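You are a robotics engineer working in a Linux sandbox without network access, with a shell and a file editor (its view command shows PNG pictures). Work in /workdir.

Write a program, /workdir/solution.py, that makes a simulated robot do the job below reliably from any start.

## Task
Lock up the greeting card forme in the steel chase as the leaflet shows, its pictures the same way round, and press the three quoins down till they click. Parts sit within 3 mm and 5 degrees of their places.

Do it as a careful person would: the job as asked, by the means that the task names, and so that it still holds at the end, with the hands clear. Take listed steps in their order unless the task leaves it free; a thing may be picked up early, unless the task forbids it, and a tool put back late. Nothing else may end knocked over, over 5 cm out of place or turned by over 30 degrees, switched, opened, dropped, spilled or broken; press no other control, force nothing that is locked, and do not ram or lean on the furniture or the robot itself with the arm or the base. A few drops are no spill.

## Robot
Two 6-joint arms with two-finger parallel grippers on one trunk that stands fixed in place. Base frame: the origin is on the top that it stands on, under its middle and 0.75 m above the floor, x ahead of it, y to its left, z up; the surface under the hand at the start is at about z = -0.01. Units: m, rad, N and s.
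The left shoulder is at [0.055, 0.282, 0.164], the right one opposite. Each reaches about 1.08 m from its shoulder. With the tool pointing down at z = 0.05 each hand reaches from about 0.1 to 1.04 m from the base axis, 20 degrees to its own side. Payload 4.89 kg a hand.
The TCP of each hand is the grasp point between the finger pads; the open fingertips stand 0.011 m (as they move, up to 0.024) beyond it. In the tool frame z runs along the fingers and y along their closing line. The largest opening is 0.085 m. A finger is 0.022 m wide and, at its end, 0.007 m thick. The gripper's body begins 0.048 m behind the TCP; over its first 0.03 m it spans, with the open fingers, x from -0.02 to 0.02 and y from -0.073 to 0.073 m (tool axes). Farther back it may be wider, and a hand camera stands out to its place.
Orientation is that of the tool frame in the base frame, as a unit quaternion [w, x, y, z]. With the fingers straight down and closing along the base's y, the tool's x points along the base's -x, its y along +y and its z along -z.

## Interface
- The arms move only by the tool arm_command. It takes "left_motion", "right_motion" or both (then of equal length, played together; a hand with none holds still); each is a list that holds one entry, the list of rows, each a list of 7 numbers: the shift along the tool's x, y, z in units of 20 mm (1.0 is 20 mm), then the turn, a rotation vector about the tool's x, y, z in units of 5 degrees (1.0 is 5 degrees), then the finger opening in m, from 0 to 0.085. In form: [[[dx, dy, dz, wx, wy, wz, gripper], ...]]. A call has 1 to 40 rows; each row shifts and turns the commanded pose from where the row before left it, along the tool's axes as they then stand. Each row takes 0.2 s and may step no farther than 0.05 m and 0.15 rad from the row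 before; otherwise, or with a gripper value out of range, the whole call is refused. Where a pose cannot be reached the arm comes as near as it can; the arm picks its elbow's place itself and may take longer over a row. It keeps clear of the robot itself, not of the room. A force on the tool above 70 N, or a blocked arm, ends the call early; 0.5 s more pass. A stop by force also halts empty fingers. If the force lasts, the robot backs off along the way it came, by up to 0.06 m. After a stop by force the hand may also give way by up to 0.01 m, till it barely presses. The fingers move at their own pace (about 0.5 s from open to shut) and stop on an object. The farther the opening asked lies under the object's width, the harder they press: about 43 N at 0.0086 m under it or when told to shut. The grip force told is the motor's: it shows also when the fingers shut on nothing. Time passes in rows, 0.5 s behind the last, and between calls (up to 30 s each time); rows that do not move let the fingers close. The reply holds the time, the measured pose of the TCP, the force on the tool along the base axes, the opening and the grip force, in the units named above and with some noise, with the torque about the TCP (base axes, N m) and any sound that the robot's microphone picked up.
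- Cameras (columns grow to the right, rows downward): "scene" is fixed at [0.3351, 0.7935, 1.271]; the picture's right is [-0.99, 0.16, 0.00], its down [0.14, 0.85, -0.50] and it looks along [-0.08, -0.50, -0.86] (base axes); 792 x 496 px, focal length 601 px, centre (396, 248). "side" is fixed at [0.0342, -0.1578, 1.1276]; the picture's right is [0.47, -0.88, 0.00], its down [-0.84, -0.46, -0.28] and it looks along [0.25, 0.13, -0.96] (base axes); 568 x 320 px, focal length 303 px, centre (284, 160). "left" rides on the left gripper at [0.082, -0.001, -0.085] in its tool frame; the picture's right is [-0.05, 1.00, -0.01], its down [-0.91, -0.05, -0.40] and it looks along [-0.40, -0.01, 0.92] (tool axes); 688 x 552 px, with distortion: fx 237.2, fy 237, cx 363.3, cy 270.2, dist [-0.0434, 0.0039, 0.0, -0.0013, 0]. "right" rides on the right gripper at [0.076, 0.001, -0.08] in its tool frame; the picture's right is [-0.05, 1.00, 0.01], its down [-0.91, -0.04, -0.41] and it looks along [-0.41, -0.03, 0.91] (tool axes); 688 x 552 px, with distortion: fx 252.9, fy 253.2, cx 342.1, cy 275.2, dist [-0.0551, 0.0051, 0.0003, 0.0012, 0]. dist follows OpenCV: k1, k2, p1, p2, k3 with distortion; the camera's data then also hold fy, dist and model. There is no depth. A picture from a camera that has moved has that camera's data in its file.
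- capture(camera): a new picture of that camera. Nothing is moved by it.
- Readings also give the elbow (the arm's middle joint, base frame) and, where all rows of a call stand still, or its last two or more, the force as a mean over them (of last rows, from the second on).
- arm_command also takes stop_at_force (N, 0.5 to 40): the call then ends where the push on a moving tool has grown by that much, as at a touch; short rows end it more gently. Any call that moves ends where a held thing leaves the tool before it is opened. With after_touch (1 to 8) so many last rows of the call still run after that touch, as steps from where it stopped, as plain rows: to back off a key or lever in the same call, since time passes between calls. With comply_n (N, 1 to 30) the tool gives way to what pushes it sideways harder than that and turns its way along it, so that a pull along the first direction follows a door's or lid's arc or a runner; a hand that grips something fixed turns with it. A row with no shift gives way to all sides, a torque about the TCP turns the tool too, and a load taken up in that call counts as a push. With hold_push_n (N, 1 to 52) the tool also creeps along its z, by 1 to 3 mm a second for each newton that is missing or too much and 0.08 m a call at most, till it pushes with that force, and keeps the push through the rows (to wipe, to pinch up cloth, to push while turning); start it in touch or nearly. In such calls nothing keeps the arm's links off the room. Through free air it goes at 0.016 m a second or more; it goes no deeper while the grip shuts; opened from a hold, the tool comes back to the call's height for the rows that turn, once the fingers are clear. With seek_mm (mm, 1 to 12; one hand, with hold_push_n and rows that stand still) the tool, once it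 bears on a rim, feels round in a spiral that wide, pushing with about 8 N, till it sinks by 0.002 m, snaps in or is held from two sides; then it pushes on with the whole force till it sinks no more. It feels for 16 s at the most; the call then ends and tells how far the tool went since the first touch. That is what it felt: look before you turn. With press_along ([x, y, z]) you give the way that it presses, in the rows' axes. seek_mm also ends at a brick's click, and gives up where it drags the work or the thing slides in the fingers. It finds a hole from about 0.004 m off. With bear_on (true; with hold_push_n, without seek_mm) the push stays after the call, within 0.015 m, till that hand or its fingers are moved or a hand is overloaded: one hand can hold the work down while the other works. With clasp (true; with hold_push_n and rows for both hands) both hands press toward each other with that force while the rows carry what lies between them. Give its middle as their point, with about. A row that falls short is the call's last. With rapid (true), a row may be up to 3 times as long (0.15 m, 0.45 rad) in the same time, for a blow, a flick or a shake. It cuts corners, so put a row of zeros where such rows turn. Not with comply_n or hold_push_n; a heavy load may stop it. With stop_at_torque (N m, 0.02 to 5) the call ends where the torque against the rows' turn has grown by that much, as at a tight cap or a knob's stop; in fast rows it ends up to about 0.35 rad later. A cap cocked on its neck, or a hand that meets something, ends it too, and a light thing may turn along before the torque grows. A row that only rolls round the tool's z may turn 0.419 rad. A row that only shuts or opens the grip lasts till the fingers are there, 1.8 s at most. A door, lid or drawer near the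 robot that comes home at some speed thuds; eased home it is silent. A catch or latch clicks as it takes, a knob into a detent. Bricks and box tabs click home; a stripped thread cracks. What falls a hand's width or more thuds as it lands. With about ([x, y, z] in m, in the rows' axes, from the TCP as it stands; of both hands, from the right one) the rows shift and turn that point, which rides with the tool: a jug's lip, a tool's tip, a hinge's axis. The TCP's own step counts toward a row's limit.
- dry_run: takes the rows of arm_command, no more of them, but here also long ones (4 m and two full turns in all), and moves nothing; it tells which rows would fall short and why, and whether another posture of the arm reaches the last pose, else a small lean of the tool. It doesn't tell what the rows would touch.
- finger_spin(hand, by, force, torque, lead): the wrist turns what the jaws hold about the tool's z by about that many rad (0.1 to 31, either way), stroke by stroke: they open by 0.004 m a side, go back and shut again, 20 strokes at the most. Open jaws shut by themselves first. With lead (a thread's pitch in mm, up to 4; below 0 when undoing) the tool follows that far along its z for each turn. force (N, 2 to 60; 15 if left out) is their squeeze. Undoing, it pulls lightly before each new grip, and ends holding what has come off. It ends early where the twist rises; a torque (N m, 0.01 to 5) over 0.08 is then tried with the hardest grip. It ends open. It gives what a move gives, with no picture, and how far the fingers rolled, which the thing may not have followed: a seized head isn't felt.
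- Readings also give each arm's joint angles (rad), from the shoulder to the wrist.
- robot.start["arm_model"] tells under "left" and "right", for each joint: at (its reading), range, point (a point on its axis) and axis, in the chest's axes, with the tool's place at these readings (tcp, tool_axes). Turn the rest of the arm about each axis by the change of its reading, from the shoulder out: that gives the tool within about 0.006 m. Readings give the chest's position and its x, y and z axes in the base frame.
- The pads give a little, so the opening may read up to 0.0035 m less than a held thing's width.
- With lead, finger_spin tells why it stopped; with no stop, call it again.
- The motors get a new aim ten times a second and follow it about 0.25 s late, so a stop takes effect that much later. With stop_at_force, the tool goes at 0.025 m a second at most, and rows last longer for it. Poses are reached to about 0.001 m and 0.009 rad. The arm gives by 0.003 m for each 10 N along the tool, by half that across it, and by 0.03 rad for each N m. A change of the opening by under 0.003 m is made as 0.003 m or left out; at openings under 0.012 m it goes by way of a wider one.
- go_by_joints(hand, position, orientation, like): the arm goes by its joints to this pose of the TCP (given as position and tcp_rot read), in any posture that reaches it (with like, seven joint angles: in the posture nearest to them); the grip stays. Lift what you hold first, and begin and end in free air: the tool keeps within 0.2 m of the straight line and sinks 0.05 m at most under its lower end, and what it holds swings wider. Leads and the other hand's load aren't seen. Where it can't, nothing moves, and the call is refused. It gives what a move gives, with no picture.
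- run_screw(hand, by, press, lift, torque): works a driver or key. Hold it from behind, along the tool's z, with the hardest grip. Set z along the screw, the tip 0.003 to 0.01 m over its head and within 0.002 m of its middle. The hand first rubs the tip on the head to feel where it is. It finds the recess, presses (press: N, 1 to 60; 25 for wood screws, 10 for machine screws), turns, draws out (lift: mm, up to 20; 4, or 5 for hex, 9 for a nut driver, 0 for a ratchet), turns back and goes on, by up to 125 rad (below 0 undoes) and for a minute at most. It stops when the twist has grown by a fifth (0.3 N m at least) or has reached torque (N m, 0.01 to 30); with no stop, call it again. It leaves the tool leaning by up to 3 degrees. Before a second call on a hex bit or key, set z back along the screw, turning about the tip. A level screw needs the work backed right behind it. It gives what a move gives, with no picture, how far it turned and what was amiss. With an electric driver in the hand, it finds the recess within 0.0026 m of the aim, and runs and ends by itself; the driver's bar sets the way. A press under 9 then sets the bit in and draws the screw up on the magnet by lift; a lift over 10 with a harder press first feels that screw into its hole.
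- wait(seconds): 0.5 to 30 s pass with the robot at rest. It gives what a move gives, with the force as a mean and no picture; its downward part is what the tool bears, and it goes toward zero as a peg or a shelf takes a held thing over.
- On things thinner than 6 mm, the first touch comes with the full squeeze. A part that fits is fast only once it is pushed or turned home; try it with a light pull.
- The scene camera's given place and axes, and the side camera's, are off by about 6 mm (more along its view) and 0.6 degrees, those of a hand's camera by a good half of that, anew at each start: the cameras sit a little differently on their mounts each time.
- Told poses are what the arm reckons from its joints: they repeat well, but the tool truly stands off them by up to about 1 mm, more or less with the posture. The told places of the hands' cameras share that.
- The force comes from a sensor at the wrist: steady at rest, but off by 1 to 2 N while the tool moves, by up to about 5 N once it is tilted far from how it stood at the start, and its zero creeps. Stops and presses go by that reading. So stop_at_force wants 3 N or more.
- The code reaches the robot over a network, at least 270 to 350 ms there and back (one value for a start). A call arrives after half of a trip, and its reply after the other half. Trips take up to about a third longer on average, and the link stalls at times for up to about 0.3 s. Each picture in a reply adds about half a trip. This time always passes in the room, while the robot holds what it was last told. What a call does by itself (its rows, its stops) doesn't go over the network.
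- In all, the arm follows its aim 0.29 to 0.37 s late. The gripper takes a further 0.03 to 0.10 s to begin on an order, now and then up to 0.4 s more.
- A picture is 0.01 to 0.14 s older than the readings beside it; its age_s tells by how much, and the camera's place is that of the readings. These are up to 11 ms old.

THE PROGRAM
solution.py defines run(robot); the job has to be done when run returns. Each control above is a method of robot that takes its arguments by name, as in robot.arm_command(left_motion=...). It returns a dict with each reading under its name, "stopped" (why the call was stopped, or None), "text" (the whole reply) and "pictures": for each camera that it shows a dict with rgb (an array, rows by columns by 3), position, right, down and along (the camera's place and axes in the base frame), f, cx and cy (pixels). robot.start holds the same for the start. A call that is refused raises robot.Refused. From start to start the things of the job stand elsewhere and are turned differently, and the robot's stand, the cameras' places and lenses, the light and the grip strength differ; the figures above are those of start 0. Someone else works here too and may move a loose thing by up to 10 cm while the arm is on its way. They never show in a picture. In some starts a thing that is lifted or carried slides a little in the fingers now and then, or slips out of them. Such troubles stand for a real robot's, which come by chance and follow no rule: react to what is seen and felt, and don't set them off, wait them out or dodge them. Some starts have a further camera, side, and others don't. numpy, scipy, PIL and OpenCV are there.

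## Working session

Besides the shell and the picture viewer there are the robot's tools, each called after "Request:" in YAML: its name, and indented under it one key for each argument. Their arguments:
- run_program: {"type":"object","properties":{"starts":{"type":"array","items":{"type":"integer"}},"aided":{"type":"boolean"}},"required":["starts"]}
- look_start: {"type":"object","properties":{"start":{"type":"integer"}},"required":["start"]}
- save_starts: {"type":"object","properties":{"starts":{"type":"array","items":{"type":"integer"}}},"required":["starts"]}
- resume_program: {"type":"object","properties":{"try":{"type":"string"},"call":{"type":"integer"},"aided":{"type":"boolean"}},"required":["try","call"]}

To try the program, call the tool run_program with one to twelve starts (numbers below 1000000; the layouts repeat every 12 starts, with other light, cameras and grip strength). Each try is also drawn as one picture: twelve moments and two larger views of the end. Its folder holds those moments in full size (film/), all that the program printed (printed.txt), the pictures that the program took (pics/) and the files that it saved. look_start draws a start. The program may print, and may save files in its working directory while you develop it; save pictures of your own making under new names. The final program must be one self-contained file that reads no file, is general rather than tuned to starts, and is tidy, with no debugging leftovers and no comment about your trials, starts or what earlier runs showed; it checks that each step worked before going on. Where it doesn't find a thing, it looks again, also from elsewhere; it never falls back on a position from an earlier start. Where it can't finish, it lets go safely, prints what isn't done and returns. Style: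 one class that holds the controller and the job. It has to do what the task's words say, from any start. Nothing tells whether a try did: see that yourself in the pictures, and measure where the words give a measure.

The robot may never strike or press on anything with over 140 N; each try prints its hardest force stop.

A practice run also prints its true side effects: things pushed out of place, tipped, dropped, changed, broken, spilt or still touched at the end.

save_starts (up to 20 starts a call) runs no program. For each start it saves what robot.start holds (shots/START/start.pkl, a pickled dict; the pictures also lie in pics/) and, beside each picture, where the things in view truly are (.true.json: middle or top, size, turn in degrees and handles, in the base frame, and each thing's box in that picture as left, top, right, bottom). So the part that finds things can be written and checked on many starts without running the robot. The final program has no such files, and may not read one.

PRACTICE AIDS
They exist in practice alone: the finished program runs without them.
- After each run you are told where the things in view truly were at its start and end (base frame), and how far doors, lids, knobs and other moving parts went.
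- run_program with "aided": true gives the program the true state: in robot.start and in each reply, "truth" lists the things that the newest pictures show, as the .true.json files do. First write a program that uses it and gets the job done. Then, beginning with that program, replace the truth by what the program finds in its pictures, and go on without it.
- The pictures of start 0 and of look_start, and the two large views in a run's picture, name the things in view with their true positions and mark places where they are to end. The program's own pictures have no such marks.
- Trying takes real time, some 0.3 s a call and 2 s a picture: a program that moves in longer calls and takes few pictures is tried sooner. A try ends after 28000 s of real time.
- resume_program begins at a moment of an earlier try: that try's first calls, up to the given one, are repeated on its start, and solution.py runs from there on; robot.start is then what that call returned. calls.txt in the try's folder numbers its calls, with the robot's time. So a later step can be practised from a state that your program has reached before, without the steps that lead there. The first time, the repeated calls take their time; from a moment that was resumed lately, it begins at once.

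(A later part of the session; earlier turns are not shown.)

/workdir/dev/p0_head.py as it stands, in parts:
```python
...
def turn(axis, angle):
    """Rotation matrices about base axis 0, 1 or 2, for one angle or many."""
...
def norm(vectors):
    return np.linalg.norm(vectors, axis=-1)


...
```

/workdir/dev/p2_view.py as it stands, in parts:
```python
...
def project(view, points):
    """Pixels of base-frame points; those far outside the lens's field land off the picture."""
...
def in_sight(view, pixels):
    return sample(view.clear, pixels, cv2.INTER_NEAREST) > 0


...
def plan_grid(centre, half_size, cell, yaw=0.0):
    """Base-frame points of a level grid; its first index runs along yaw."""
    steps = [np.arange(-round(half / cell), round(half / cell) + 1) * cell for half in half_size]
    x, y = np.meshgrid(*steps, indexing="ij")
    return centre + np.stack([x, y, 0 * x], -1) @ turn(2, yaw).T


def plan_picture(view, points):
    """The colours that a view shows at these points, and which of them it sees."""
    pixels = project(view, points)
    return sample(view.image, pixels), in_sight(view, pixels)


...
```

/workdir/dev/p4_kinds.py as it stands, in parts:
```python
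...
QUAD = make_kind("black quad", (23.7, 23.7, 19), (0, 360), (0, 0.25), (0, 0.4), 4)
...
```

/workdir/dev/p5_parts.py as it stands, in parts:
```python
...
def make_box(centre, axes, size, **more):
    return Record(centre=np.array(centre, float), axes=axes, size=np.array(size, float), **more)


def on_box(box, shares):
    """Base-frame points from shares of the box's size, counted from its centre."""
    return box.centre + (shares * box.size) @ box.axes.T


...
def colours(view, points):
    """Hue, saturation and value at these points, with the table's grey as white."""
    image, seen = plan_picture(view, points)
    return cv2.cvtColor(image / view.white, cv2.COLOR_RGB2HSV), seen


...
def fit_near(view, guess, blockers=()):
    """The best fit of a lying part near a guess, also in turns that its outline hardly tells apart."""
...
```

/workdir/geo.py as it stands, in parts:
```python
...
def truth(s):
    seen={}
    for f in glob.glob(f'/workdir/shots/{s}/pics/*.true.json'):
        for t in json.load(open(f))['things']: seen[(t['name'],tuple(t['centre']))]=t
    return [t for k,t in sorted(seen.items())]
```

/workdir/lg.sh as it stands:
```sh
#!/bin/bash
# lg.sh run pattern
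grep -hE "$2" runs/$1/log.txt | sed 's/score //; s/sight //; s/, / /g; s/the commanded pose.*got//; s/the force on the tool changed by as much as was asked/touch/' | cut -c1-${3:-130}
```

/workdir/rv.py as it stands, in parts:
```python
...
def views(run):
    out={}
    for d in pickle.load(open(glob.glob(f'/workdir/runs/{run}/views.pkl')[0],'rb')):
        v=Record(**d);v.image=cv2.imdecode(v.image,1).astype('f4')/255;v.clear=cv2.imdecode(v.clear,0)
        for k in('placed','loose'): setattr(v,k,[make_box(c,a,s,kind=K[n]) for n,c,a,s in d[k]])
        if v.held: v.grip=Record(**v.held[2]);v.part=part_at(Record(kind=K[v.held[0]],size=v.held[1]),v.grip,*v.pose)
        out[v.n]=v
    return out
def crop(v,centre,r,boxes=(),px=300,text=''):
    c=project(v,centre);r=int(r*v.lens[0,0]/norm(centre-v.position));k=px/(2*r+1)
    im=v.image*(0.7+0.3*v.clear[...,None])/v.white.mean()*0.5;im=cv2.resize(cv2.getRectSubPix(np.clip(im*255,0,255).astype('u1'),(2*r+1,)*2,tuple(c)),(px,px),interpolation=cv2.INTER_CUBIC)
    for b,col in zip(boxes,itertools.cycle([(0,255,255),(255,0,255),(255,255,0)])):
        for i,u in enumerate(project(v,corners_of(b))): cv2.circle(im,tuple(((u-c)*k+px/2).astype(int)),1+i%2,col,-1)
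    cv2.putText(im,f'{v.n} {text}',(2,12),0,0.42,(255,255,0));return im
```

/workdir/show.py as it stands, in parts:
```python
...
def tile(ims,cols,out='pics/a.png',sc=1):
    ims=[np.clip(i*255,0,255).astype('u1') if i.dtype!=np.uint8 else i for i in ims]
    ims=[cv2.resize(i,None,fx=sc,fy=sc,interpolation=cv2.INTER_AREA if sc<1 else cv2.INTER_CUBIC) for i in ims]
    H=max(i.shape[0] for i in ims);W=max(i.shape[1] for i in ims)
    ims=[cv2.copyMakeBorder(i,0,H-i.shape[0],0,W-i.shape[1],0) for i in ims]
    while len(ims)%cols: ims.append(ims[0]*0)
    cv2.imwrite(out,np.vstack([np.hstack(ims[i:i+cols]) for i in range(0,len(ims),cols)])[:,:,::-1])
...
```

```bash
cd /workdir && ls runs/017_start14 runs/017_start14/film; cat runs/017_start14/printed.txt | cut -c1-300 | head -50; cat rv.py show.py; ./lg.sh 017_start14 '.' 120 | sed -n 1,60p
```

```text
runs/017_start14:
calls.txt
film
film.png
log.txt
pics
printed.txt
solution.py
views.pkl

runs/017_start14/film:
00_0s.png
01_33s.png
02_57s.png
03_115s.png
04_149s.png
05_210s.png
06_250s.png
07_312s.png
08_395s.png
09_496s.png
10_581s.png
11_729s.png
Not done: the black quad is out of reach; 9 parts are not placed and the forme is not locked
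calls 264 pictures 55 cpu 84 clock 728.4
from show import *
K={k.name:k for k in KINDS}
def views(run):
    out={}
    for d in pickle.load(open(glob.glob(f'/workdir/runs/{run}/views.pkl')[0],'rb')):
        v=Record(**d);v.image=cv2.imdecode(v.image,1).astype('f4')/255;v.clear=cv2.imdecode(v.clear,0)
        for k in('placed','loose'): setattr(v,k,[make_box(c,a,s,kind=K[n]) for n,c,a,s in d[k]])
        if v.held: v.grip=Record(**v.held[2]);v.part=part_at(Record(kind=K[v.held[0]],size=v.held[1]),v.grip,*v.pose)
        out[v.n]=v
    return out
def crop(v,centre,r,boxes=(),px=300,text=''):
    c=project(v,centre);r=int(r*v.lens[0,0]/norm(centre-v.position));k=px/(2*r+1)
    im=v.image*(0.7+0.3*v.clear[...,None])/v.white.mean()*0.5;im=cv2.resize(cv2.getRectSubPix(np.clip(im*255,0,255).astype('u1'),(2*r+1,)*2,tuple(c)),(px,px),interpolation=cv2.INTER_CUBIC)
    for b,col in zip(boxes,itertools.cycle([(0,255,255),(255,0,255),(255,255,0)])):
        for i,u in enumerate(project(v,corners_of(b))): cv2.circle(im,tuple(((u-c)*k+px/2).astype(int)),1+i%2,col,-1)
    cv2.putText(im,f'{v.n} {text}',(2,12),0,0.42,(255,255,0));return im
from ds import *
def tile(ims,cols,out='pics/a.png',sc=1):
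    ims=[np.clip(i*255,0,255).astype('u1') if i.dtype!=np.uint8 else i for i in ims]
    ims=[cv2.resize(i,None,fx=sc,fy=sc,interpolation=cv2.INTER_AREA if sc<1 else cv2.INTER_CUBIC) for i in ims]
    H=max(i.shape[0] for i in ims);W=max(i.shape[1] for i in ims)
    ims=[cv2.copyMakeBorder(i,0,H-i.shape[0],0,W-i.shape[1],0) for i in ims]
    while len(ims)%cols: ims.append(ims[0]*0)
    cv2.imwrite(out,np.vstack([np.hstack(ims[i:i+cols]) for i in range(0,len(ims),cols)])[:,:,::-1])
def masked(v):
    i=v.image.copy();e=cv2.morphologyEx(v.clear,cv2.MORPH_GRADIENT,np.ones((2,2),'u1'));i[e>0]=(1,0,1);return i[:440]
  20 l calibrate [276.9 -11.6 -1.5] yaw 6.31 scale 0.9674 0.93 n 7 (5s)
  44 r calibrate [275.8 -13.1 -2.0] yaw 6.14 scale 0.9682 0.94 n 7 (5s)
  50 r survey [('long die' [75.6 -175.0] 0.33) ('red quoin' [65.0 275.5] 0.34)] n=15 fixtures 3 (59s)
  53 r look_closely long stick True [388.2 180.6 1.8] 0.96 cost 1.5 
  57 r pick True open-width 0.1 rolled False 
  59 r lower short 0.5 
  63 r measure True 0.66 0.73 at [44.7 17.0] yaw 0.4 
  67 r push 0 True [1.5 -4.3] 
  71 r push 1 True [1.5 0.9] 
  73 r measure True 0.96 1.00 at [64.2 22.0] yaw 0.0 
  73 r seat 0 True [0.3 0.7] 
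  75 r look_closely lantern die True [255.1 -202.0 4.8] 0.97 cost 1.5 
  80 r pick True open-width -0.0 rolled False 
  82 r lower short 0.5 
  86 r measure True 0.93 1.00 at [27.6 67.6] yaw -0.2 
  90 r push 1 True [-5.3 0.9] 
  94 r push 0 True [1.8 0.9] 
  96 r measure True 0.95 1.00 at [33.4 84.9] yaw 0.5 
  96 r seat 1 True [0.4 -0.3] 
  98 r look_closely green spacer True [312.6 -275.6 2.7] 0.96 cost 1.5 
 102 r pick True open-width 0.1 rolled False 
 105 r lower short 0.5 
 109 r measure True 0.96 1.00 at [28.6 37.5] yaw -0.2 
 113 r push 1 True [-4.3 1.2] 
 117 r push 0 True [1.7 1.2] 
 119 r measure True 0.96 1.00 at [33.6 59.8] yaw 0.1 
 119 r seat 2 True [0.7 -0.2] 
 124 l look_closely big die True [108.5 -297.3 4.8] 0.87 cost 3.2 
 128 l pick True open-width -0.1 rolled False 
 131 l lower short 16.2 
 135 l lower short 40.8 
 143 l shifted SHIFTED [] 
 147 l look_closely big die False [108.5 -297.3 4.8] 0.87 cost 2.7 
 150 l look_closely big die True [143.9 -275.7 4.8] 0.88 cost 1.5 
 154 l pick True open-width -0.1 rolled False 
 158 l lower short 0.0 
 162 l measure True 0.95 1.00 at [13.9 16.3] yaw 0.4 
 167 l push 0 True [1.4 -5.0] 
 171 l push 1 True [1.4 1.2] 
 173 l measure True 0.84 1.00 at [33.0 21.6] yaw 0.1 
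 173 l seat 3 True [0.1 0.3] 
 175 l look_closely green spacer True [361.8 -216.2 2.7] 0.96 cost 1.5 
 179 l pick True open-width 0.1 rolled False 
 181 l lower short 0.3 
 185 l measure True 0.96 1.00 at [27.3 -40.3] yaw 0.2 
 189 l push 1 True [-5.6 1.4] 
 193 l push 0 True [1.2 1.4] 
 195 l measure True 0.95 0.90 at [33.4 -16.6] yaw -0.0 
 195 l seat 4 True [0.5 0.8] 
 197 l look_closely lantern die True [225.2 400.1 4.8] 0.94 cost 3.5 
 201 l pick True open-width -0.0 rolled False 
 203 l lower short 0.5 
 207 l measure True 0.94 1.00 at [28.4 -63.4] yaw 0.0 
 212 l push 1 True [-4.5 1.8] 
 217 l push 0 True [1.3 1.8] 
 219 l measure True 0.96 1.00 at [33.2 -41.7] yaw -0.0 
 219 l seat 5 True [0.3 0.9] 
 223 r look_closely long stick True [202.1 229.0 1.8] 0.94 cost 2.0 
 227 r pick True open-width 0.1 rolled False 
 230 r lower short 0.1 
```

```bash
cd /workdir && cat dev/p2_view.py dev/p4_kinds.py dev/p5_parts.py
```

```text
# ---------------------------------------------------------------- pictures

CORNERS = np.array([[-1, -1], [1, -1], [1, 1], [-1, 1]]) / 2


def make_view(picture):
    """A picture with its camera as told; mount_camera corrects that place."""
    axes = Rotation.from_matrix(np.array([picture[k] for k in ("right", "down", "along")]).T).as_matrix()
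    position = np.array(picture["position"], float)
    image = np.asarray(picture["rgb"], np.float32) / 255
    lens = np.array([[picture["f"], 0, picture["cx"]],
                     [0, picture.get("fy", picture["f"]), picture["cy"]], [0, 0, 1]], float)
    return Record(image=image, lens=lens, dist=np.array(picture.get("dist", np.zeros(5)), float),
                  told=(position, axes), position=position, axes=axes,
                  clear=np.ones(image.shape[:2], np.uint8))


def mount_camera(view, mount):
    """Applies a mount error (shift and turn in the camera's axes) to the told place."""
    position, axes = view.told
    view.position, view.axes = position + axes @ mount[:3], axes @ from_rotvec(mount[3:])


def project(view, points):
    """Pixels of base-frame points; those far outside the lens's field land off the picture."""
    local = (points - view.position) @ view.axes
    depth = np.maximum(local[..., 2], norm(local[..., :2]) / 2.6 + 1e-6)
    x, y = local[..., 0] / depth, local[..., 1] / depth
    k1, k2, p1, p2, k3 = view.dist
    r2 = np.minimum(x * x + y * y, 4.0)
    radial = 1 + r2 * (k1 + r2 * (k2 + r2 * k3))
    bent = np.stack([x * radial + 2 * p1 * x * y + p2 * (r2 + 2 * x * x),
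                     y * radial + 2 * p2 * x * y + p1 * (r2 + 2 * y * y)], -1)
    return bent * np.diag(view.lens)[:2] + view.lens[:2, 2]


def rays(view, pixels):
    flat = cv2.undistortPoints(np.asarray(pixels, float).reshape(-1, 1, 2), view.lens, view.dist)[:, 0]
    directions = np.c_[flat, np.ones(len(flat))] @ view.axes.T
    return directions / norm(directions)[:, None]


def sample(image, pixels, mode=cv2.INTER_LINEAR):
    """Values of an image at any array of pixels; zero outside it."""
    flat = np.asarray(pixels, np.float32).reshape(-1, 2)
    padded = np.resize(flat, (len(flat) // 1024 + 1, 1024, 2))
    values = cv2.remap(image, padded, None, mode).reshape((-1,) + image.shape[2:])
    return values[:len(flat)].reshape(np.shape(pixels)[:-1] + image.shape[2:])


def in_sight(view, pixels):
    return sample(view.clear, pixels, cv2.INTER_NEAREST) > 0


def mask_robot(view, position, axes, opening, balls):
    """Marks the pixels that show this hand's fingers or any other part of the robot."""
    height, width = view.clear.shape
    grid = np.stack(np.meshgrid(np.arange(1.5, width, 4), np.arange(1.5, height, 4)), -1)
    offsets = balls[:, :3] - view.position
    along = rays(view, grid) @ offsets.T
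    hit = ((along > 0) & ((offsets ** 2).sum(1) - along ** 2 < balls[:, 3] ** 2)).any(1)
    hidden = cv2.resize(hit.reshape(grid.shape[:2]).astype(np.uint8), (width, height))
    half, tip = opening / 2, tip_length(opening)
    blocks = [((-0.011, 0.011), (half, half + 0.008), (tip, tip - 0.038)),
              ((-0.009, 0.009), (half, half + 0.015), (tip - 0.006, tip - 0.038)),
              ((-0.018, 0.018), (half - 0.002, half + 0.032), (tip - 0.039, tip - 0.06)),
              ((-0.02, 0.02), (half / 2, 0.075), (tip - 0.06, -0.085)),
              ((-0.02, 0.035), (0, 0.075), (-0.06, -0.09))]
    for block, side in itertools.product(blocks, (-1, 1)):
        corners = position + (np.array(list(itertools.product(*block))) * [1, side, 1]) @ axes.T
        cv2.fillConvexPoly(hidden, cv2.convexHull(project(view, corners).astype(np.int32)), 1)
    hidden[[0, -1]] = hidden[:, [0, -1]] = 1
    view.clear = 1 - cv2.dilate(hidden, np.ones((7, 7), np.uint8))


def plan_grid(centre, half_size, cell, yaw=0.0):
    """Base-frame points of a level grid; its first index runs along yaw."""
    steps = [np.arange(-round(half / cell), round(half / cell) + 1) * cell for half in half_size]
    x, y = np.meshgrid(*steps, indexing="ij")
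    return centre + np.stack([x, y, 0 * x], -1) @ turn(2, yaw).T


def plan_picture(view, points):
    """The colours that a view shows at these points, and which of them it sees."""
    pixels = project(view, points)
    return sample(view.image, pixels), in_sight(view, pixels)


def trace_edges(view, points, directions, reach, lighter_left=False):
    """For points on model edges: the picture's nearest strong edge, its normal and strength.

    With lighter_left only edges that are lighter on the left of their direction count.
    """
    pixels = project(view, points)
    tangents = project(view, points + MM * directions) - pixels
    tangents /= norm(tangents)[:, None] + 1e-9
    normals = np.c_[tangents[:, 1], -tangents[:, 0]]
    steps = np.arange(-reach - 2, reach + 2.1, 0.5)
    places = pixels[:, None] + steps[:, None] * normals[:, None]
    profile = sum(sample(view.image, places + k * tangents[:, None]) for k in (-1.5, -0.5, 0.5, 1.5)) / 4
    slope = ndimage.gaussian_filter1d(profile, 1.2, axis=1, order=1, mode="nearest") * 2
    slope = np.maximum(slope.mean(-1), 0) if lighter_left else norm(slope)
    best = np.argmax((slope * np.exp(-0.5 * (steps / reach) ** 2))[:, 3:-3], 1) + 3
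    rows = np.arange(len(points))
    for _ in range(2):
        best += np.argmax([slope[rows, best + k] for k in (-1, 0, 1)], 0) - 1
    before, peak, after = (slope[rows, best + k] for k in (-1, 0, 1))
    shift = steps[best] + 0.25 * np.clip((after - before) / (2 * peak - before - after + 1e-9), -1, 1)
    found = pixels + shift[:, None] * normals
    good = in_sight(view, found + 2 * normals) & in_sight(view, found - 2 * normals) & in_sight(view, pixels)
    return found, normals, peak * (good & (peak >= np.maximum(before, after)))



def make_kind(name, size, hue, saturation, value, ways, picture=None, band=None):
    """A kind of part. Its size (mm) runs along the chase's axes; ways counts its like turns.

    The colour ranges are relative to the table. They hold within the band, in mm below the top.
    """
    size = np.array(size, float)
    spots, face = plan_grid(np.zeros(3), size[:2] / 2 - 1.5, 1.0), None
    if picture == "strip":
        face = np.clip(np.where(size > 30, size / 2 - 3, 4)[:2] + 0.5 - abs(spots[..., :2]), 0, 1).prod(-1)
    elif picture:
        ink = np.float32([[".-+#".index(mark) for mark in row] for row in picture.split()]) / 3
        spots = plan_grid(np.zeros(3), np.minimum(size[:2] / 2 - 1.5, np.array(ink.shape) / [1, 2] + [0, 2]), 1.0)
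        face = sample(ink, (np.array(ink.shape[::-1]) - 1) / 2 - spots[..., 1::-1] / [1, 2])
    return Record(name=name, size=size * MM, colour=np.float32([hue, saturation, value]), ways=ways,
                  face=face, spots=spots / size + UP / 2, band=0.5 - np.array(band or (0, size[2])) / size[2])


STICK = make_kind("long stick", (15.7, 167.4, 17), (22, 54), (0.25, 0.7), (0.3, 2), 2)
SIDE_STICK = make_kind("side stick", (119.6, 15.7, 17), (-12, 17), (0.2, 0.58), (0.15, 1), 2)
SPACER = make_kind("green spacer", (47.6, 15.7, 19), (125, 170), (0.3, 1), (0.1, 2), 2)
QUAD = make_kind("black quad", (23.7, 23.7, 19), (0, 360), (0, 0.25), (0, 0.4), 4)
RED_QUOIN = make_kind("red quoin", (27.5, 50, 19.2), (-14, 15), (0.42, 1), (0.4, 2.5), 2, "strip", (1.2, 19.2))
BLUE_QUOIN = make_kind("blue quoin", (40, 27.5, 19.2), (205, 235), (0.38, 1), (0.2, 2.5), 2, "strip", (1.2, 19.2))
LANTERN_DIE = make_kind("lantern die", (47.6, 35.7, 23.3), (-6, 34), (0.2, 0.8), (0.2, 3), 1, LANTERN, (0, 4))
BIG_DIE = make_kind("big die", (47.6, 63.7, 23.3), (24, 62), (0.18, 0.8), (0.2, 3), 1, FORTUNE, (0, 4))
LONG_DIE = make_kind("long die", (23.7, 95.6, 23.3), (24, 62), (0.18, 0.8), (0.2, 3), 1, GREETING, (0, 4))
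COIN_DIE = make_kind("coin die", (23.7, 23.7, 23.3), (0, 360), (0, 0.2), (0.1, 3), 4, COIN, (0, 0.5))
DIE_BODY = Record(colour=np.float32([(0, 360), (0, 0.2), (0.6, 9)]))
DIES = (LANTERN_DIE.name, BIG_DIE.name, LONG_DIE.name, COIN_DIE.name)
QUOINS = (RED_QUOIN.name, BLUE_QUOIN.name)

# The leaflet's order: each part with its middle in mm from the bed's left and top walls.
FORME = [(STICK, 84, 8),
         (LANTERN_DIE, 18, 40), (SPACER, 44, 40), (BIG_DIE, 84, 40), (SPACER, 124, 40), (LANTERN_DIE, 150, 40),
         (STICK, 84, 72),
         (QUAD, 12, 92), (LONG_DIE, 72, 92), (COIN_DIE, 132, 92), (QUAD, 156, 92),
         (STICK, 84, 112), (SIDE_STICK, 176, 60),
         (RED_QUOIN, 42, 134), (RED_QUOIN, 130, 134), (BLUE_QUOIN, 198, 60)]
KINDS = list({kind.name: kind for kind, _, _ in FORME}.values())


# ---------------------------------------------------------------- finding things
# Parts and obstacles are boxes: records with a centre, axes and a size.

LYING = np.diag([0.02, 0.02, 0, 0, 0, 0.5])[[0, 1, 5]]


def make_box(centre, axes, size, **more):
    return Record(centre=np.array(centre, float), axes=axes, size=np.array(size, float), **more)


def on_box(box, shares):
    """Base-frame points from shares of the box's size, counted from its centre."""
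    return box.centre + (shares * box.size) @ box.axes.T


def box_distance(box, points):
    """Distance of points from a box, below zero inside it."""
    flat = np.reshape(points, (-1, 3))
    beyond = abs(box.axes.T @ flat.T - (box.centre @ box.axes)[:, None]) - box.size[:, None] / 2
    distance = np.sqrt((np.maximum(beyond, 0) ** 2).sum(0)) + np.minimum(beyond.max(0), 0)
    return distance.reshape(np.shape(points)[:-1])


def behind(boxes, eye, points):
    """Which points one of the boxes hides from the eye."""
    hidden = np.zeros(points.shape[:-1], bool)
    for box in boxes:
        start, sight = (eye - box.centre) @ box.axes, (points - eye) @ box.axes + 1e-12
        middle, half = -start / sight, abs(box.size / 2 / sight)
        enters, leaves = (middle - half).max(-1), (middle + half).min(-1)
        hidden |= (enters < leaves) & (enters < 0.985) & (leaves > 0)
    return hidden


def colours(view, points):
    """Hue, saturation and value at these points, with the table's grey as white."""
    image, seen = plan_picture(view, points)
    return cv2.cvtColor(image / view.white, cv2.COLOR_RGB2HSV), seen


def likeness(kind, hsv):
    """How well colours suit a kind of part, from 0 to 1."""
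    off = hsv - kind.colour.mean(1)
    off[..., 0] = wrap(off[..., 0], 360)
    return np.clip(1 - ((abs(off) - np.ptp(kind.colour, axis=1) / 2) / np.float32([8, 0.1, 0.4])).max(-1), 0, 1)


def outline(view, part):
    """Shares along a part's outline side by side, their directions, and each wall's width in pixels."""
    along = np.roll(CORNERS, -1, 0) - CORNERS
    flat = CORNERS[:, None] + along[:, None] * np.linspace(0.14, 0.86, 12)[:, None]
    top, foot = (np.c_[flat.reshape(-1, 2), np.full(48, share)] for share in part.kind.band)
    directions = np.repeat(np.c_[along, np.zeros(4)], 12, 0)
    facing = (np.cross(directions, UP) @ part.axes.T * (view.position - on_box(part, top))).sum(1) > 0
    width = norm(project(view, on_box(part, top)) - project(view, on_box(part, foot))) * facing
    return np.where(facing[:, None], foot, top), directions, width


def standard(values, seen, blur):
    """The seen values of a face as a unit vector, smoothed and rid of broad glare."""
    fine, broad = (cv2.GaussianBlur(np.float64(values * seen), None, sigma)[seen]
                   / cv2.GaussianBlur(np.float64(seen), None, sigma)[seen] for sigma in (blur, 4 + 2 * blur))
    return (fine - broad) / np.hypot(norm(fine - broad), 0.015 * norm(fine) + 1e-9)


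def fit_part(view, guess, blockers=(), freedom=LYING, passes=4):
    """Fits a part to its outline and picture. Rows of freedom are the shifts and turns allowed.

    The result tells how much of the part is in sight and, as a score up to 1, how well it fits.
    """
    kind = guess.kind

    def moved(values):
        twist = values @ freedom
        return make_box(guess.centre + twist[:3], from_rotvec(twist[3:]) @ guess.axes, guess.size, kind=kind)

    def visible(points):
        return in_sight(view, project(view, points)) & ~behind(blockers, view.position, points)

    def picture_errors(part):
        green = sample(view.image, project(view, on_box(part, kind.spots)))[..., 1]
        return standard(green, seen, blur) - wanted

    def edge_errors(part):
        return ((project(view, on_box(part, shares)) - found) * normals).sum(1)

    def misfit(values):
        part = moved(values)
        errors = [weights * np.arctan(edge_errors(part) / (0.4 * reach)), values]
        return np.concatenate(errors + ([] if kind.face is None else [20 * picture_errors(part)]))

    values = np.zeros(len(freedom))
    part = moved(values)
    pixel = norm(part.centre - view.position) / view.lens[0, 0]
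    for span, blur in ((7 * MM, 4.0), (4 * MM, 2.5), (2 * MM, 1.5), (MM, 1.0))[-passes:]:
        seen = visible(on_box(part, kind.spots))
        if seen.mean() < 0.15:
            return Record(**vars(part), score=0.0, sight=0.0)
        reach = max(1.5, span / pixel)
        wanted = None if kind.face is None else standard(kind.face, seen, np.hypot(blur, 0.6 * pixel / MM))
        shares, directions, width = outline(view, part)
        found, normals, strength = trace_edges(view, on_box(part, shares), directions @ part.axes.T, reach)
        open_view = visible(on_box(part, shares))
        sharp = np.clip(strength / (0.04 * view.white.mean()) - 0.5, 0, 1) * open_view
        weights = sharp * np.where(width > 0.7, 0.5, 1.0)
        values = least_squares(misfit, values, xtol=1e-3, ftol=1e-3, max_nfev=6,
                               jac=lambda v: approx_fprime(v, misfit, 0.01)).x
        part = moved(values)
    agree = sharp * (abs(edge_errors(part)) < 0.7 + 0.6 * MM / pixel + np.minimum(width, 1.5))
    sides = (agree.reshape(4, -1).sum(1) + 0.5) / (open_view.reshape(4, -1).sum(1) + 1)
    like = likeness(kind, colours(view, on_box(part, kind.spots))[0])[seen]
    if kind.face is None:
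        part.score = np.sqrt(like.mean()) * (sides.mean() + sides.min()) / 2
    else:
        match = max(0, 1 - (picture_errors(part) ** 2).sum() / 2)
        part.score = match * np.sqrt(min(1, 2 * like.mean()) * (0.4 + 0.6 * sides.mean()))
    part.sight = min(seen.mean(), open_view.mean())
    return part


def fit_near(view, guess, blockers=()):
    """The best fit of a lying part near a guess, also in turns that its outline hardly tells apart."""
    def better(best, shift, angle, passes):
        start = make_box(guess.centre + guess.axes @ shift, turn(2, angle) @ guess.axes, guess.size, kind=guess.kind)
        other = fit_part(view, start, blockers, passes=passes)
        return other if other.score > best.score + 0.02 else best

    best = fit_part(view, guess, blockers, passes=2)
    if best.sight and best.score < 0.85:
        best = better(best, np.zeros(3), 0, 4)
    guess = best
    for angle in [np.pi] if best.kind.ways == 1 else [0.5, -0.5] if best.kind is COIN_DIE else []:
        if 0.3 < best.score < 0.92:
            best = better(best, np.zeros(3), angle, 3)
    return best


def peaks(strength, floor, count):
    spots = np.argwhere((strength == cv2.dilate(strength, np.ones((9, 9)))) & (strength > floor))
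    return spots[np.argsort(-strength[tuple(spots.T)])[:count]]


def best_turn(like, spot, size, slant):
    """The shift (in cells) and turn at which a box covers the patch at a spot best, and how well."""
    radius, travel = int(norm(size) / 2 + norm(slant)) + 4, int(size.max() / 2) + 2
    patch = cv2.getRectSubPix(like, (2 * (radius + travel) + 1,) * 2, (float(spot[1]), float(spot[0])))
    best = (-1, None, None)
    for yaw in np.linspace(0, np.pi, int(12 + 0.6 * size.max()), endpoint=False):
        top = (CORNERS * size) @ turn(2, yaw)[:2, :2].T + radius
        inside = np.zeros((2 * radius + 1,) * 2, np.float32)
        cv2.fillConvexPoly(inside, cv2.convexHull(np.int32(np.r_[top, top + slant][:, ::-1] * 16)), 1, shift=4)
        ring = cv2.dilate(inside, np.ones((7, 7))) - inside
        cover = cv2.matchTemplate(patch, inside / inside.sum() - ring / ring.sum(), cv2.TM_CCORR)
        if cover.max() > best[0]:
            best = (cover.max(), np.array(np.unravel_index(cover.argmax(), cover.shape)) - travel, yaw)
    return best


def spot_parts(view, kinds, scale, level, blockers, known=()):
    """Parts of these kinds that a view shows standing at this level, other than the known ones."""
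    cell, height = 2 * MM, view.position[2] - level
    radius = min(1.3 * height, 0.5)
    grid = plan_grid(view.position + UP * (0.02 - height), (radius, radius), cell)
    hsv, usable = colours(view, grid)
    usable[usable] = ~behind(blockers, view.position, grid[usable] - (view.position - grid[usable]) * 0.02 / height)
    parts = []
    for kind in kinds:
        size = kind.size * scale
        like = likeness(kind, hsv) * usable
        if kind is COIN_DIE:
            ring = cv2.resize(kind.face, (11, 11), interpolation=cv2.INTER_AREA)
            strength = np.pad(cv2.matchTemplate(hsv[..., 2].copy(), ring, cv2.TM_CCOEFF_NORMED), 5) * like - 0.45
        else:
            blur = 0.3 * size[:2].min() / cell
            strength = cv2.GaussianBlur(like, None, blur) - cv2.GaussianBlur(like, None, 2.5 * blur)
        tried = []
        for spot in peaks(strength, 0.12, 30):
            point = grid[tuple(spot)]
            if len(tried) > 8 or any(box_distance(box, point) < 0.01 for box in [*tried, *known]):
                continue
            slant = (view.position - point)[:2] / height * size[2] * np.ptp(kind.band)
            cover, shift, yaw = (1, np.zeros(2), 0) if kind is COIN_DIE else best_turn(
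                like, spot, size[:2] / cell, slant / cell)
            sight = (point + np.r_[shift * cell, 0] - view.position) * (height - size[2]) / (height - 0.02)
            guess = make_box(view.position + sight - UP * size[2] / 2, turn(2, yaw), size, kind=kind)
            tried.append(guess)
            if cover > 0.25 and all(part.score < 0.85 or box_distance(part, guess.centre) > 0 for part in parts):
                parts.append(fit_near(view, guess, blockers))
    return parts


def find_leaflet(views, chase):
    """The leaflet on its easel beyond the chase, from the light edge at its foot, or None."""
    cell, best = 3 * MM, (0, None)
    for yaw in chase.yaw + np.radians(np.arange(-24, 25)):
        grid = plan_grid(chase.centre + turn(2, yaw) @ [0.26, 0, 0], (0.14, 0.5), cell, yaw)
        total, count = 0, 0
        for view in views:
            image, seen = plan_picture(view, grid)
            light = np.log(image.mean(-1) + 0.01)
            both = seen[3:] & seen[:-3]
            total, count = total + np.clip(light[3:] - light[:-3], 0, 0.2) * both, count + both
        running = np.cumsum((total - 0.13 * count) / np.maximum(count, 1), 1)
        for cells in range(110, 170, 2):
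            score = running[:, cells:] - running[:, :-cells]
            if score.max() > best[0]:
                row, column = np.unravel_index(score.argmax(), score.shape)
                best = (score.max(), grid[row + 1, column + cells // 2], yaw, cells * cell)
    if best[0] < 2:
        return None
    _, foot, yaw, width = best
    axes = turn(2, yaw) @ turn(1, np.radians(30))
    size = np.array([0.16, width + 0.016, 0.72 * width + 0.01])
    return make_box(foot + axes @ (size * [0.5, 0, 0.5]) - UP * BED_THICKNESS, axes, size)


def find_cartons(views, level, known):
    """Boxes round the large cardboard-coloured patches that no known thing explains."""
    cell, height = 5 * MM, 0.11
    grid = plan_grid(np.array([0.35, 0, level + 0.03]), (0.5, 0.8), cell)
    votes, count = 0, 0
    for view in views:
        hsv, seen = colours(view, grid)
        seen &= ~behind(known, view.position, grid - (view.position - grid) * 0.1)
        tan = np.uint8((likeness(STICK, hsv) > 0.7) & seen)
        tan = cv2.morphologyEx(tan, cv2.MORPH_OPEN, np.ones((3, 3)))
        filled = np.zeros_like(tan)
        for patch in cv2.findContours(tan, cv2.RETR_EXTERNAL, cv2.CHAIN_APPROX_SIMPLE)[0]:
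            if cv2.contourArea(patch) * cell ** 2 > 0.008:
                cv2.fillConvexPoly(filled, cv2.convexHull(patch), 1)
        votes, count = votes + filled * seen, count + seen
    cartons = []
    agreed = np.uint8((votes > 0.7 * count) & (votes > 1))
    for patch in cv2.findContours(agreed, cv2.RETR_EXTERNAL, cv2.CHAIN_APPROX_SIMPLE)[0]:
        middle, size, angle = cv2.minAreaRect(np.float32(grid[patch[:, 0, 1], patch[:, 0, 0], :2]))
        if min(size) > 0.06:
            cartons.append(make_box([*middle, level + height / 2], turn(2, np.radians(angle)), [*size, height]))
    return cartons
```

```bash
cd /workdir && export OMP_NUM_THREADS=1 && cat ds.py | cut -c1-220 && cat dev/p5_stray.py && python - <<'E'
from rv import *
V=views('017_start14')
print([(n,v.hand) for n,v in V.items()][:22])
T=[t for t in truth(14) if 'quad' in t['name']];print(T)
E
```

```text
import pickle,glob,os,sys
from geo import truth
for _f in sorted(glob.glob('/workdir/dev/p[0-6]*.py')): exec(compile(open(_f).read(),_f,'exec'))
def st_pose(st,h):
    w,x,y,z=st[h+'_tcp_rot'];return np.array(st[h+'_position']),Rotation.from_quat([x,y,z,w]).as_matrix()
def to_view(l):
    p=dict(l['pic']);p['rgb']=cv2.imdecode(p['rgb'],1);v=make_view(p);h=l['hand'];st=l['state']
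    if h in HANDS:
        o=OTHER[h];me=arm_balls(h,stance_of(h,*st_pose(st,h))[None],OPEN);ot=arm_balls(o,stance_of(o,*st_pose(st,o))[None],OPEN)
        mask_robot(v,*st_pose(st,h),st[h+'_opening'],np.vstack([MAST,me.root[0],all_balls(ot)[0]]))
    v.hand=h;v.tag=l['tag'];v.log=l
    return v
def dataset(s,tags=None):
    L=pickle.load(open(f'/workdir/runs/008_start{s}/data.pkl','rb'))
    return [to_view(l) for l in L if 'pic' in l and (tags is None or l['tag'] in tags)],{l['hand']:l['p'][2]-tip_length(0.016) for l in L if l['tag']=='touch'}
def true_scale(s): return [t for t in truth(s) if t['name']=='long wooden stick'][0]['size'][0]/0.168
def prep(s,tags):
    C=pickle.load(open('/workdir/chases.pkl','rb'));V,_=dataset(s,tags)
    for v in V:
        mount_camera(v,C[s,v.hand].mount);im,ok=plan_picture(v,plan_grid(np.array([0.25,0,0]),(0.22,0.55),0.008));v.white=np.median(im[ok],0);v.chase=C[s,v.hand]
    return V
NAMES={'long wooden stick':'long stick','dark side stick':'side stick','green spacer':'green spacer','black quad':'black quad','red spring quoin':'red quoin','blue spring quoin':'blue quoin','copper lantern die':'lantern
# ---------------------------------------------------------------- finding fallen parts
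# A fallen part may lie on any face or lean on anything, so many poses are tried against
# the edges and colours that several views show.

SIGNS = np.array(list(itertools.product((-1, 1), repeat=3)))
EDGES = np.array([(a, b) for a in range(8) for b in range(a) if abs(SIGNS[a] - SIGNS[b]).sum() == 2])
QUARTER_TURNS = Rotation.create_group("O").as_matrix().round()
BLURS = (3.5, 2.2, 1.4, 0.9, 0.6)


def edge_shares(size):
    """Shares of points on a box's twelve edges, a few millimetres apart, and the edge of each."""
    counts = np.maximum(4, (abs(SIGNS[EDGES[:, 0]] - SIGNS[EDGES[:, 1]]) @ size / 0.012).astype(int))
    shares = [np.linspace(*SIGNS[edge] / 2, 2 * count + 1)[1::2] for edge, count in zip(EDGES, counts)]
    return np.vstack(shares), np.repeat(np.arange(12), counts)


def faces_shown(eye, centres, axes, size):
    """For each edge of one box or many: how many of its two faces look toward the eye."""
    local = np.einsum("...i,...ij->...j", eye - centres, axes) / size
    return (local[..., None, :] * SIGNS[EDGES].sum(1) > 1).sum(-1)


def cells(sheet, points):
    """Where points appear in a sheet."""
    sight = points - sheet.eye
    return ((sheet.eye - sheet.origin + sight * ((sheet.origin[2] - sheet.eye[2]) / sight[..., 2:])) / MM)[..., 1::-1]


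def make_sheet(view, grid, kind, known):
    """A view laid flat on the table: the slant of its edges, a kind's colour and what is in sight."""
    sheet = Record(eye=np.float32(view.position), origin=np.float32(grid[0, 0]))
    image, seen = plan_picture(view, grid)
    light = cv2.GaussianBlur(np.log(image / view.white + 0.2), None, 0.6)
    down, right = np.gradient(light, axis=(0, 1))
    power = (right ** 2 + down ** 2).sum(-1)
    slant = np.dstack([(down ** 2 - right ** 2).sum(-1), -2 * (right * down).sum(-1)])
    slant /= cv2.dilate(power, np.ones((5, 5)))[..., None] + 0.003
    lines, covered = np.ones((2,) + seen.shape, np.float32)
    for box in known:
        corners = np.int32(cells(sheet, corners_of(box)) * 16)
        shown = faces_shown(view.position, box.centre, box.axes, box.size) > 0
        cv2.polylines(lines, corners[EDGES[shown]], False, 0.4, 3, shift=4)
        cv2.fillConvexPoly(covered, cv2.convexHull(corners), 0.7, shift=4)
    hsv = colours(view, grid)[0]
    like = np.maximum(likeness(kind, hsv) * (kind is not COIN_DIE), likeness(DIE_BODY, hsv) * (kind.name in DIES))
    maps = np.float32(np.dstack([slant * lines[..., None], like * covered, seen]) * seen[..., None])
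    sheet.maps = [cv2.GaussianBlur(maps, None, blur) * np.float32([np.hypot(1, blur / 0.8)] * 2 + [1, 1]) for blur in BLURS]
    return sheet


def rate_poses(sheets, stage, centres, axes, size):
    """How well a box in each of these poses explains the edges, and how well the colour."""
    shares, edge = edge_shares(size)
    blend = np.float32((0.5 + shares[:, None] * SIGNS).prod(-1))
    inner = np.float32((0.5 + (shares[::3] * (1 - 0.005 / size))[:, None] * SIGNS).prod(-1))
    corners = np.float32(carried(SIGNS * size / 2, centres, axes))
    sums = 0
    for sheet in sheets:
        flat = cells(sheet, corners)
        x, y = np.moveaxis(flat[:, EDGES[:, 0]] - flat[:, EDGES[:, 1]], -1, 0)
        weight = np.float32([0, 1, 0.5])[faces_shown(sheet.eye, centres, axes, size)] * np.minimum(1, np.hypot(x, y) / 12)
        found = np.add.reduceat(sample(sheet.maps[stage], blend @ flat), np.unique(edge, return_index=True)[1], 1)
        along = (found[..., 0] * (x * x - y * y) + found[..., 1] * 2 * x * y) / (x * x + y * y + 1e-6)
        inside = sample(sheet.maps[-1], inner @ flat).sum(1)
        sums = sums + np.array([(weight * along).sum(1), (weight * (found[..., 3] + 0.1 * np.bincount(edge))).sum(1),
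                                inside[:, 2], inside[:, 3] + 0.1 * len(inner)])
    return sums[0] / sums[1], sums[2] / sums[3]


def flattened(axes):
    """These orientations tipped onto their nearest faces."""
    rows, up = np.arange(len(axes)), abs(axes[:, 2]).argmax(1)
    lean = np.cross(axes[rows, :, up] * np.sign(axes[rows, 2, up])[:, None], UP)
    return from_rotvec(lean / np.sinc(np.arcsin(norm(lean)) / np.pi)[:, None]) @ axes


def draw_poses(sheets, grid, size, guess, rng, count=40000):
    """Random poses of a box: near a guess, or else wherever the sheets show something."""
    busy = np.mean([norm(sheet.maps[-1][..., :2]) * (0.3 + sheet.maps[1][..., 2]) for sheet in sheets], 0)
    chance = np.float64(cv2.GaussianBlur(busy, None, 0.4 * np.median(size) / MM)) ** 2 + 1e-9
    if guess:
        chance *= norm((grid - guess.centre)[..., :2]) < 0.015 + 0.1 * size.max()
    centres = grid.reshape(-1, 3)[rng.choice(chance.size, count, p=chance.ravel() / chance.sum())]
    steady = (abs(QUARTER_TURNS[:, 2]) @ size) ** -1.5
    axes = turn(2, rng.uniform(0, 2 * np.pi, count)) @ rng.choice(QUARTER_TURNS, count, p=steady / steady.sum())
    if guess:
        centres[::10], axes[::10] = guess.centre + rng.normal(size=(count // 10, 3)) * 2 * MM, guess.axes
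    tilts = rng.normal(size=(count, 3)) * (rng.uniform(size=(count, 1)) < 0.5) * 0.014 / np.sqrt(size @ size - size ** 2)
    return centres, axes @ from_rotvec(tilts)


def fit_poses(views, kind, size, grid, known, guess, rng):
    """The poses of a part over a grid that explain the views best, each resting on what is known."""
    sheets = [make_sheet(view, grid, kind, known) for view in views]
    origin, heights = grid[0, 0], np.zeros(grid.shape[:2], np.float32)
    for box in sorted(map(standing, known), key=lambda box: on_box(box, UP / 2)[2]):
        top = on_box(box, np.c_[CORNERS, np.full(4, 0.5)]) - origin
        cv2.fillConvexPoly(heights, np.int32(top[:, 1::-1] / MM * 16), top[:, 2].min(), shift=4)
    heights = cv2.erode(heights, np.ones((5, 5)))
    frame = np.vstack([edge_shares(size)[0], SIGNS / 2]) * size

    def rested(centres, axes, play):
        points = carried(frame, centres, axes) - origin
        above = (points[..., 2] - sample(heights, points[..., 1::-1] / MM, cv2.INTER_NEAREST)).min(1)
        return centres + UP * (np.clip(above, -0.2 * play, play) - above)[:, None]

    def rate(stage, centres, axes):
        edges, colour = rate_poses(sheets, stage, centres, axes, size)
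        return edges + 0.5 * colour - 0.06 * (abs(axes[:, 2]).max(1) < 0.99999)

    centres, axes = draw_poses(sheets, grid, size, guess, rng)
    centres = rested(centres, axes, 0)
    scores = np.concatenate([rate(0, *batch) for batch in zip(np.split(centres, 10), np.split(axes, 10))])
    for stage, (kept, tries, apart) in enumerate(((500, 8, 8), (200, 12, 10), (80, 20, 15), (30, 30, 25), (12, 40, 40))):
        order = np.argsort(-scores)
        niches = np.c_[centres[:, :2] / (apart * MM), abs(axes[:, 2]) @ size / 0.003].round()[order]
        best = order[np.sort(np.unique(niches, axis=0, return_index=True)[1])[:kept]]
        centres, axes = centres[best], axes[best]
        for spread in BLURS[stage] * np.array([1.3, 1.0, 0.7, 0.5, 0.3]) * MM:
            centres, axes = centres.repeat(tries, 0), axes.repeat(tries, 0)
            steps = rng.normal(size=(len(centres), 6)) * spread * (rng.uniform(size=(len(centres), 6)) < 0.5)
            steps[::tries] = 0
            centres = centres + np.einsum("nij,nj->ni", axes, steps[:, :3] * np.sqrt(size / 0.02))
            axes = axes @ from_rotvec(steps[:, 3:] * 2 / np.sqrt(size @ size - size ** 2))
            axes[1::2] = flattened(axes[1::2])
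            centres = rested(centres, axes, stage * MM)
            scores = rate(stage, centres, axes)
            best = scores.reshape(-1, tries).argmax(1) + np.arange(0, len(scores), tries)
            centres, axes, scores = centres[best], axes[best], scores[best]
    return [make_box(centre, turned, size, kind=kind, edges=edges, colour=colour, score=score) for
            centre, turned, score, edges, colour in zip(centres, axes, scores, *rate_poses(sheets, -1, centres, axes, size))]


def rate_face(views, part):
    """How well the views show a part's picture and its coloured plate where its axes put them."""
    kind = part.kind
    if kind.face is None:
        return 0.5
    matches, weights, contrasts = [0.35], [0.05], [[0.0]]
    wall = waist_shares(part.size)
    for view in views:
        eye = (view.position - part.centre) @ part.axes
        facing = (eye[2] - part.size[2] / 2) / norm(eye) - 0.15
        hsv, seen = colours(view, on_box(part, kind.spots))
        if facing > 0 and seen.mean() > 0.5:
            marks = 2 - hsv[..., 1] if kind.name in QUOINS else hsv[..., 2]
            matches.append(standard(marks, seen, 1.5) @ standard(kind.face, seen, 1.8))
            weights.append(facing)
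        shown = (np.trunc(2 * wall) @ eye > 0.25 * norm(eye)) & (abs(wall).sum(1) < 1)
        plate, body = likeness(kind, colours(view, on_box(part, np.array([wall + 0.41 * UP, wall - 0.2 * UP])))[0])
        contrasts.append((plate - body)[shown])
    match = np.average(matches, weights=weights)
    return match if kind.ways > 1 else (match + np.concatenate(contrasts).mean()) / 2


def like_turns(size):
    """The turns after which a box has the same outline, or very nearly."""
    return QUARTER_TURNS[abs(size @ abs(QUARTER_TURNS) - size).max(1) < 1.5 * MM]


def rolled_away(part, point):
    """Axes of an unmarked part, such that its top has tipped away from where it fell."""
    backward = abs(part.axes[2, 2]) < 0.7 and part.axes[:2, 2] @ (part.centre - point)[:2] < 0
    return part.axes * [1, -1, -1] if backward else part.axes


def loose_part(part, trust, view=None):
    """A fitted part with what is known of it.

    Fallen: it may not stand upright on the table. Examined: untouched since it was seen from all sides.
    Gauged: the jaws have told which face is up.
    """
    return Record(**vars(part), trust=trust, view=view, range=norm(view.position - part.centre) if view else np.inf,
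                  fallen=False, examined=False, gauged=False, clicked=False)


def recognise(views, kind, size, grid, known, guess, rng):
    """The likeliest pose of a part, however it lies."""
    parts = []
    for box in fit_poses(views, kind, size, grid, known, guess, rng):
        for change in like_turns(size):
            part = Record(**{**vars(box), "axes": box.axes @ change})
            part.face = rate_face(views, part)
            part.score += 0.5 * part.face + 0.005 * part.axes[2, 2]
            parts.append(part)
    return max(parts, key=lambda part: part.score)


[(5, 'left'), (7, 'left'), (9, 'left'), (11, 'left'), (13, 'left'), (15, 'left'), (17, 'left'), (22, 'left'), (24, 'left'), (26, 'left'), (29, 'right'), (31, 'right'), (33, 'right'), (35, 'right'), (37, 'right'), (39, 'right'), (41, 'right'), (46, 'right'), (48, 'right'), (50, 'right'), (53, 'right'), (63, 'right')]
[{'name': 'black quad', 'centre': [0.15, 0.371, 0.003], 'size': [0.023, 0.023, 0.018], 'yaw': 103.0, 'tilt': 0, 'foot_top_z': [-0.006, 0.012]}, {'name': 'black quad', 'centre': [0.387, -0.153, 0.003], 'size': [0.023, 0.023, 0.018], 'yaw': 144.0, 'tilt': 0, 'foot_top_z': [-0.006, 0.012], 'box': [113, 151, 140, 172]}]
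```

```bash
cd /workdir && export OMP_NUM_THREADS=1 && python - <<'E'
from rv import *
V=views('017_start14')
ims=[]
for c in ([0.15,0.371,0.003],[0.387,-0.153,0.003]):
    c=np.array(c);k=0
    for n,v in V.items():
        if n>50: break
        if in_sight(v,project(v,c)) and norm((v.position-c)[:2])<1.3*(v.position-c)[2]:
            g=make_box(c,turn(2,np.radians(103 if c[1]>0 else 144)),QUAD.size*0.968,kind=QUAD)
            f=fit_near(v,g)
            hsv=colours(v,on_box(f,QUAD.spots))[0].reshape(-1,3)
            print(n,round(f.score,2),round(f.sight,2),np.median(hsv,0).round(2),v.white.round(2))
            ims.append(crop(v,c,0.06,[f],px=250,text='%.2f'%f.score))
print([(p.kind.name,p.centre.round(3)) for p in V[53].loose if p.kind in (QUAD,)])
tile(ims,5)
E
```

```text
5 0.67 1.0 [2.2482e+02 9.0000e-02 3.9000e-01] [0.6  0.57 0.58]
26 0.41 0.54 [2.3587e+02 7.0000e-02 1.5000e-01] [0.68 0.65 0.67]
46 0.53 1.0 [2.7479e+02 9.0000e-02 2.5000e-01] [0.53 0.49 0.43]
5 0.96 1.0 [2.3218e+02 6.0000e-02 2.2000e-01] [0.6  0.57 0.58]
11 0.86 1.0 [2.4336e+02 7.0000e-02 2.1000e-01] [0.61 0.58 0.58]
15 0.96 1.0 [2.2851e+02 7.0000e-02 2.1000e-01] [0.57 0.55 0.55]
17 0.96 1.0 [2.2625e+02 8.0000e-02 2.1000e-01] [0.6  0.57 0.57]
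29 0.96 1.0 [2.7332e+02 8.0000e-02 2.2000e-01] [0.58 0.54 0.48]
31 0.96 1.0 [3.1102e+02 9.0000e-02 1.7000e-01] [0.56 0.53 0.47]
33 0.89 0.94 [2.4596e+02 7.0000e-02 1.9000e-01] [0.54 0.5  0.45]
[('black quad', array([ 0.385, -0.153,  0.003]))]
```

View /workdir/pics/a.png

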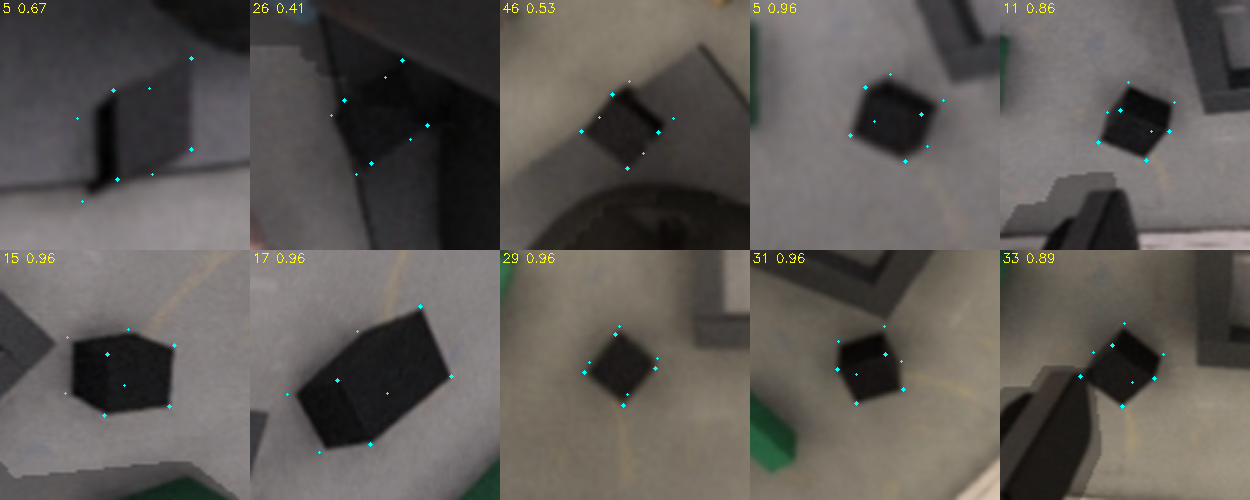

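```bash
cd /workdir && export OMP_NUM_THREADS=1 && python - <<'E'
from rv import *
V=views('017_start14')
print([(n,v.hand[0]) for n,v in V.items() if n>230])
ims=[]
for n,y in ((5,1),(22,1),(26,1),(29,1),(46,1),(5,-1),(22,-1),(29,-1),(253,-1),(255,-1)):
    if n not in V: continue
    v=V[n];g=plan_grid(np.array([0.06,0.42*y,0.002]),(0.15,0.15),0.0012)[::-1,::-1]
    im,ok=plan_picture(v,g);im=(im/v.white*0.7)**0.7*(0.7+0.3*ok[...,None]);im=np.uint8(np.clip(im,0,1)*255).copy();cv2.putText(im,f'{n} {y}',(2,12),0,0.42,(255,255,0));ims.append(im)
tile(ims,5)
E
./lg.sh 017_start14 '.' 120 | tail -12
```

```text
[(234, 'r'), (245, 'r'), (247, 'r'), (249, 'r'), (251, 'r'), (253, 'r'), (255, 'r'), (257, 'r'), (259, 'r'), (261, 'r')]
 227 r pick True open-width 0.1 rolled False 
 230 r lower short 0.1 
 234 r measure True 0.67 0.73 at [-20.9 16.9] yaw -0.3 
 239 r push 0 True [2.2 -4.4] 
 243 r push 1 True [2.2 0.9] 
 245 r measure True 0.91 0.79 at [2.9 21.6] yaw -0.3 
 245 r seat 6 True [1.0 0.3] 
 251 r locate WIDE black quad at [81.9 -359.6 8.4] up [0.19 0.56 0.81] e0.36 c0.80 f0.50 n3 
 261 r locate exam black quad at [72.8 -358.7 8.5] up [ 0. -1. -0.] e0.32 c0.77 f0.50 n5 
 261 r plan_move NONE black quad 
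 261 r plan_move NONE black quad 
 261 r plan_drag DRAG [51.2 33.1 0.0] 
```

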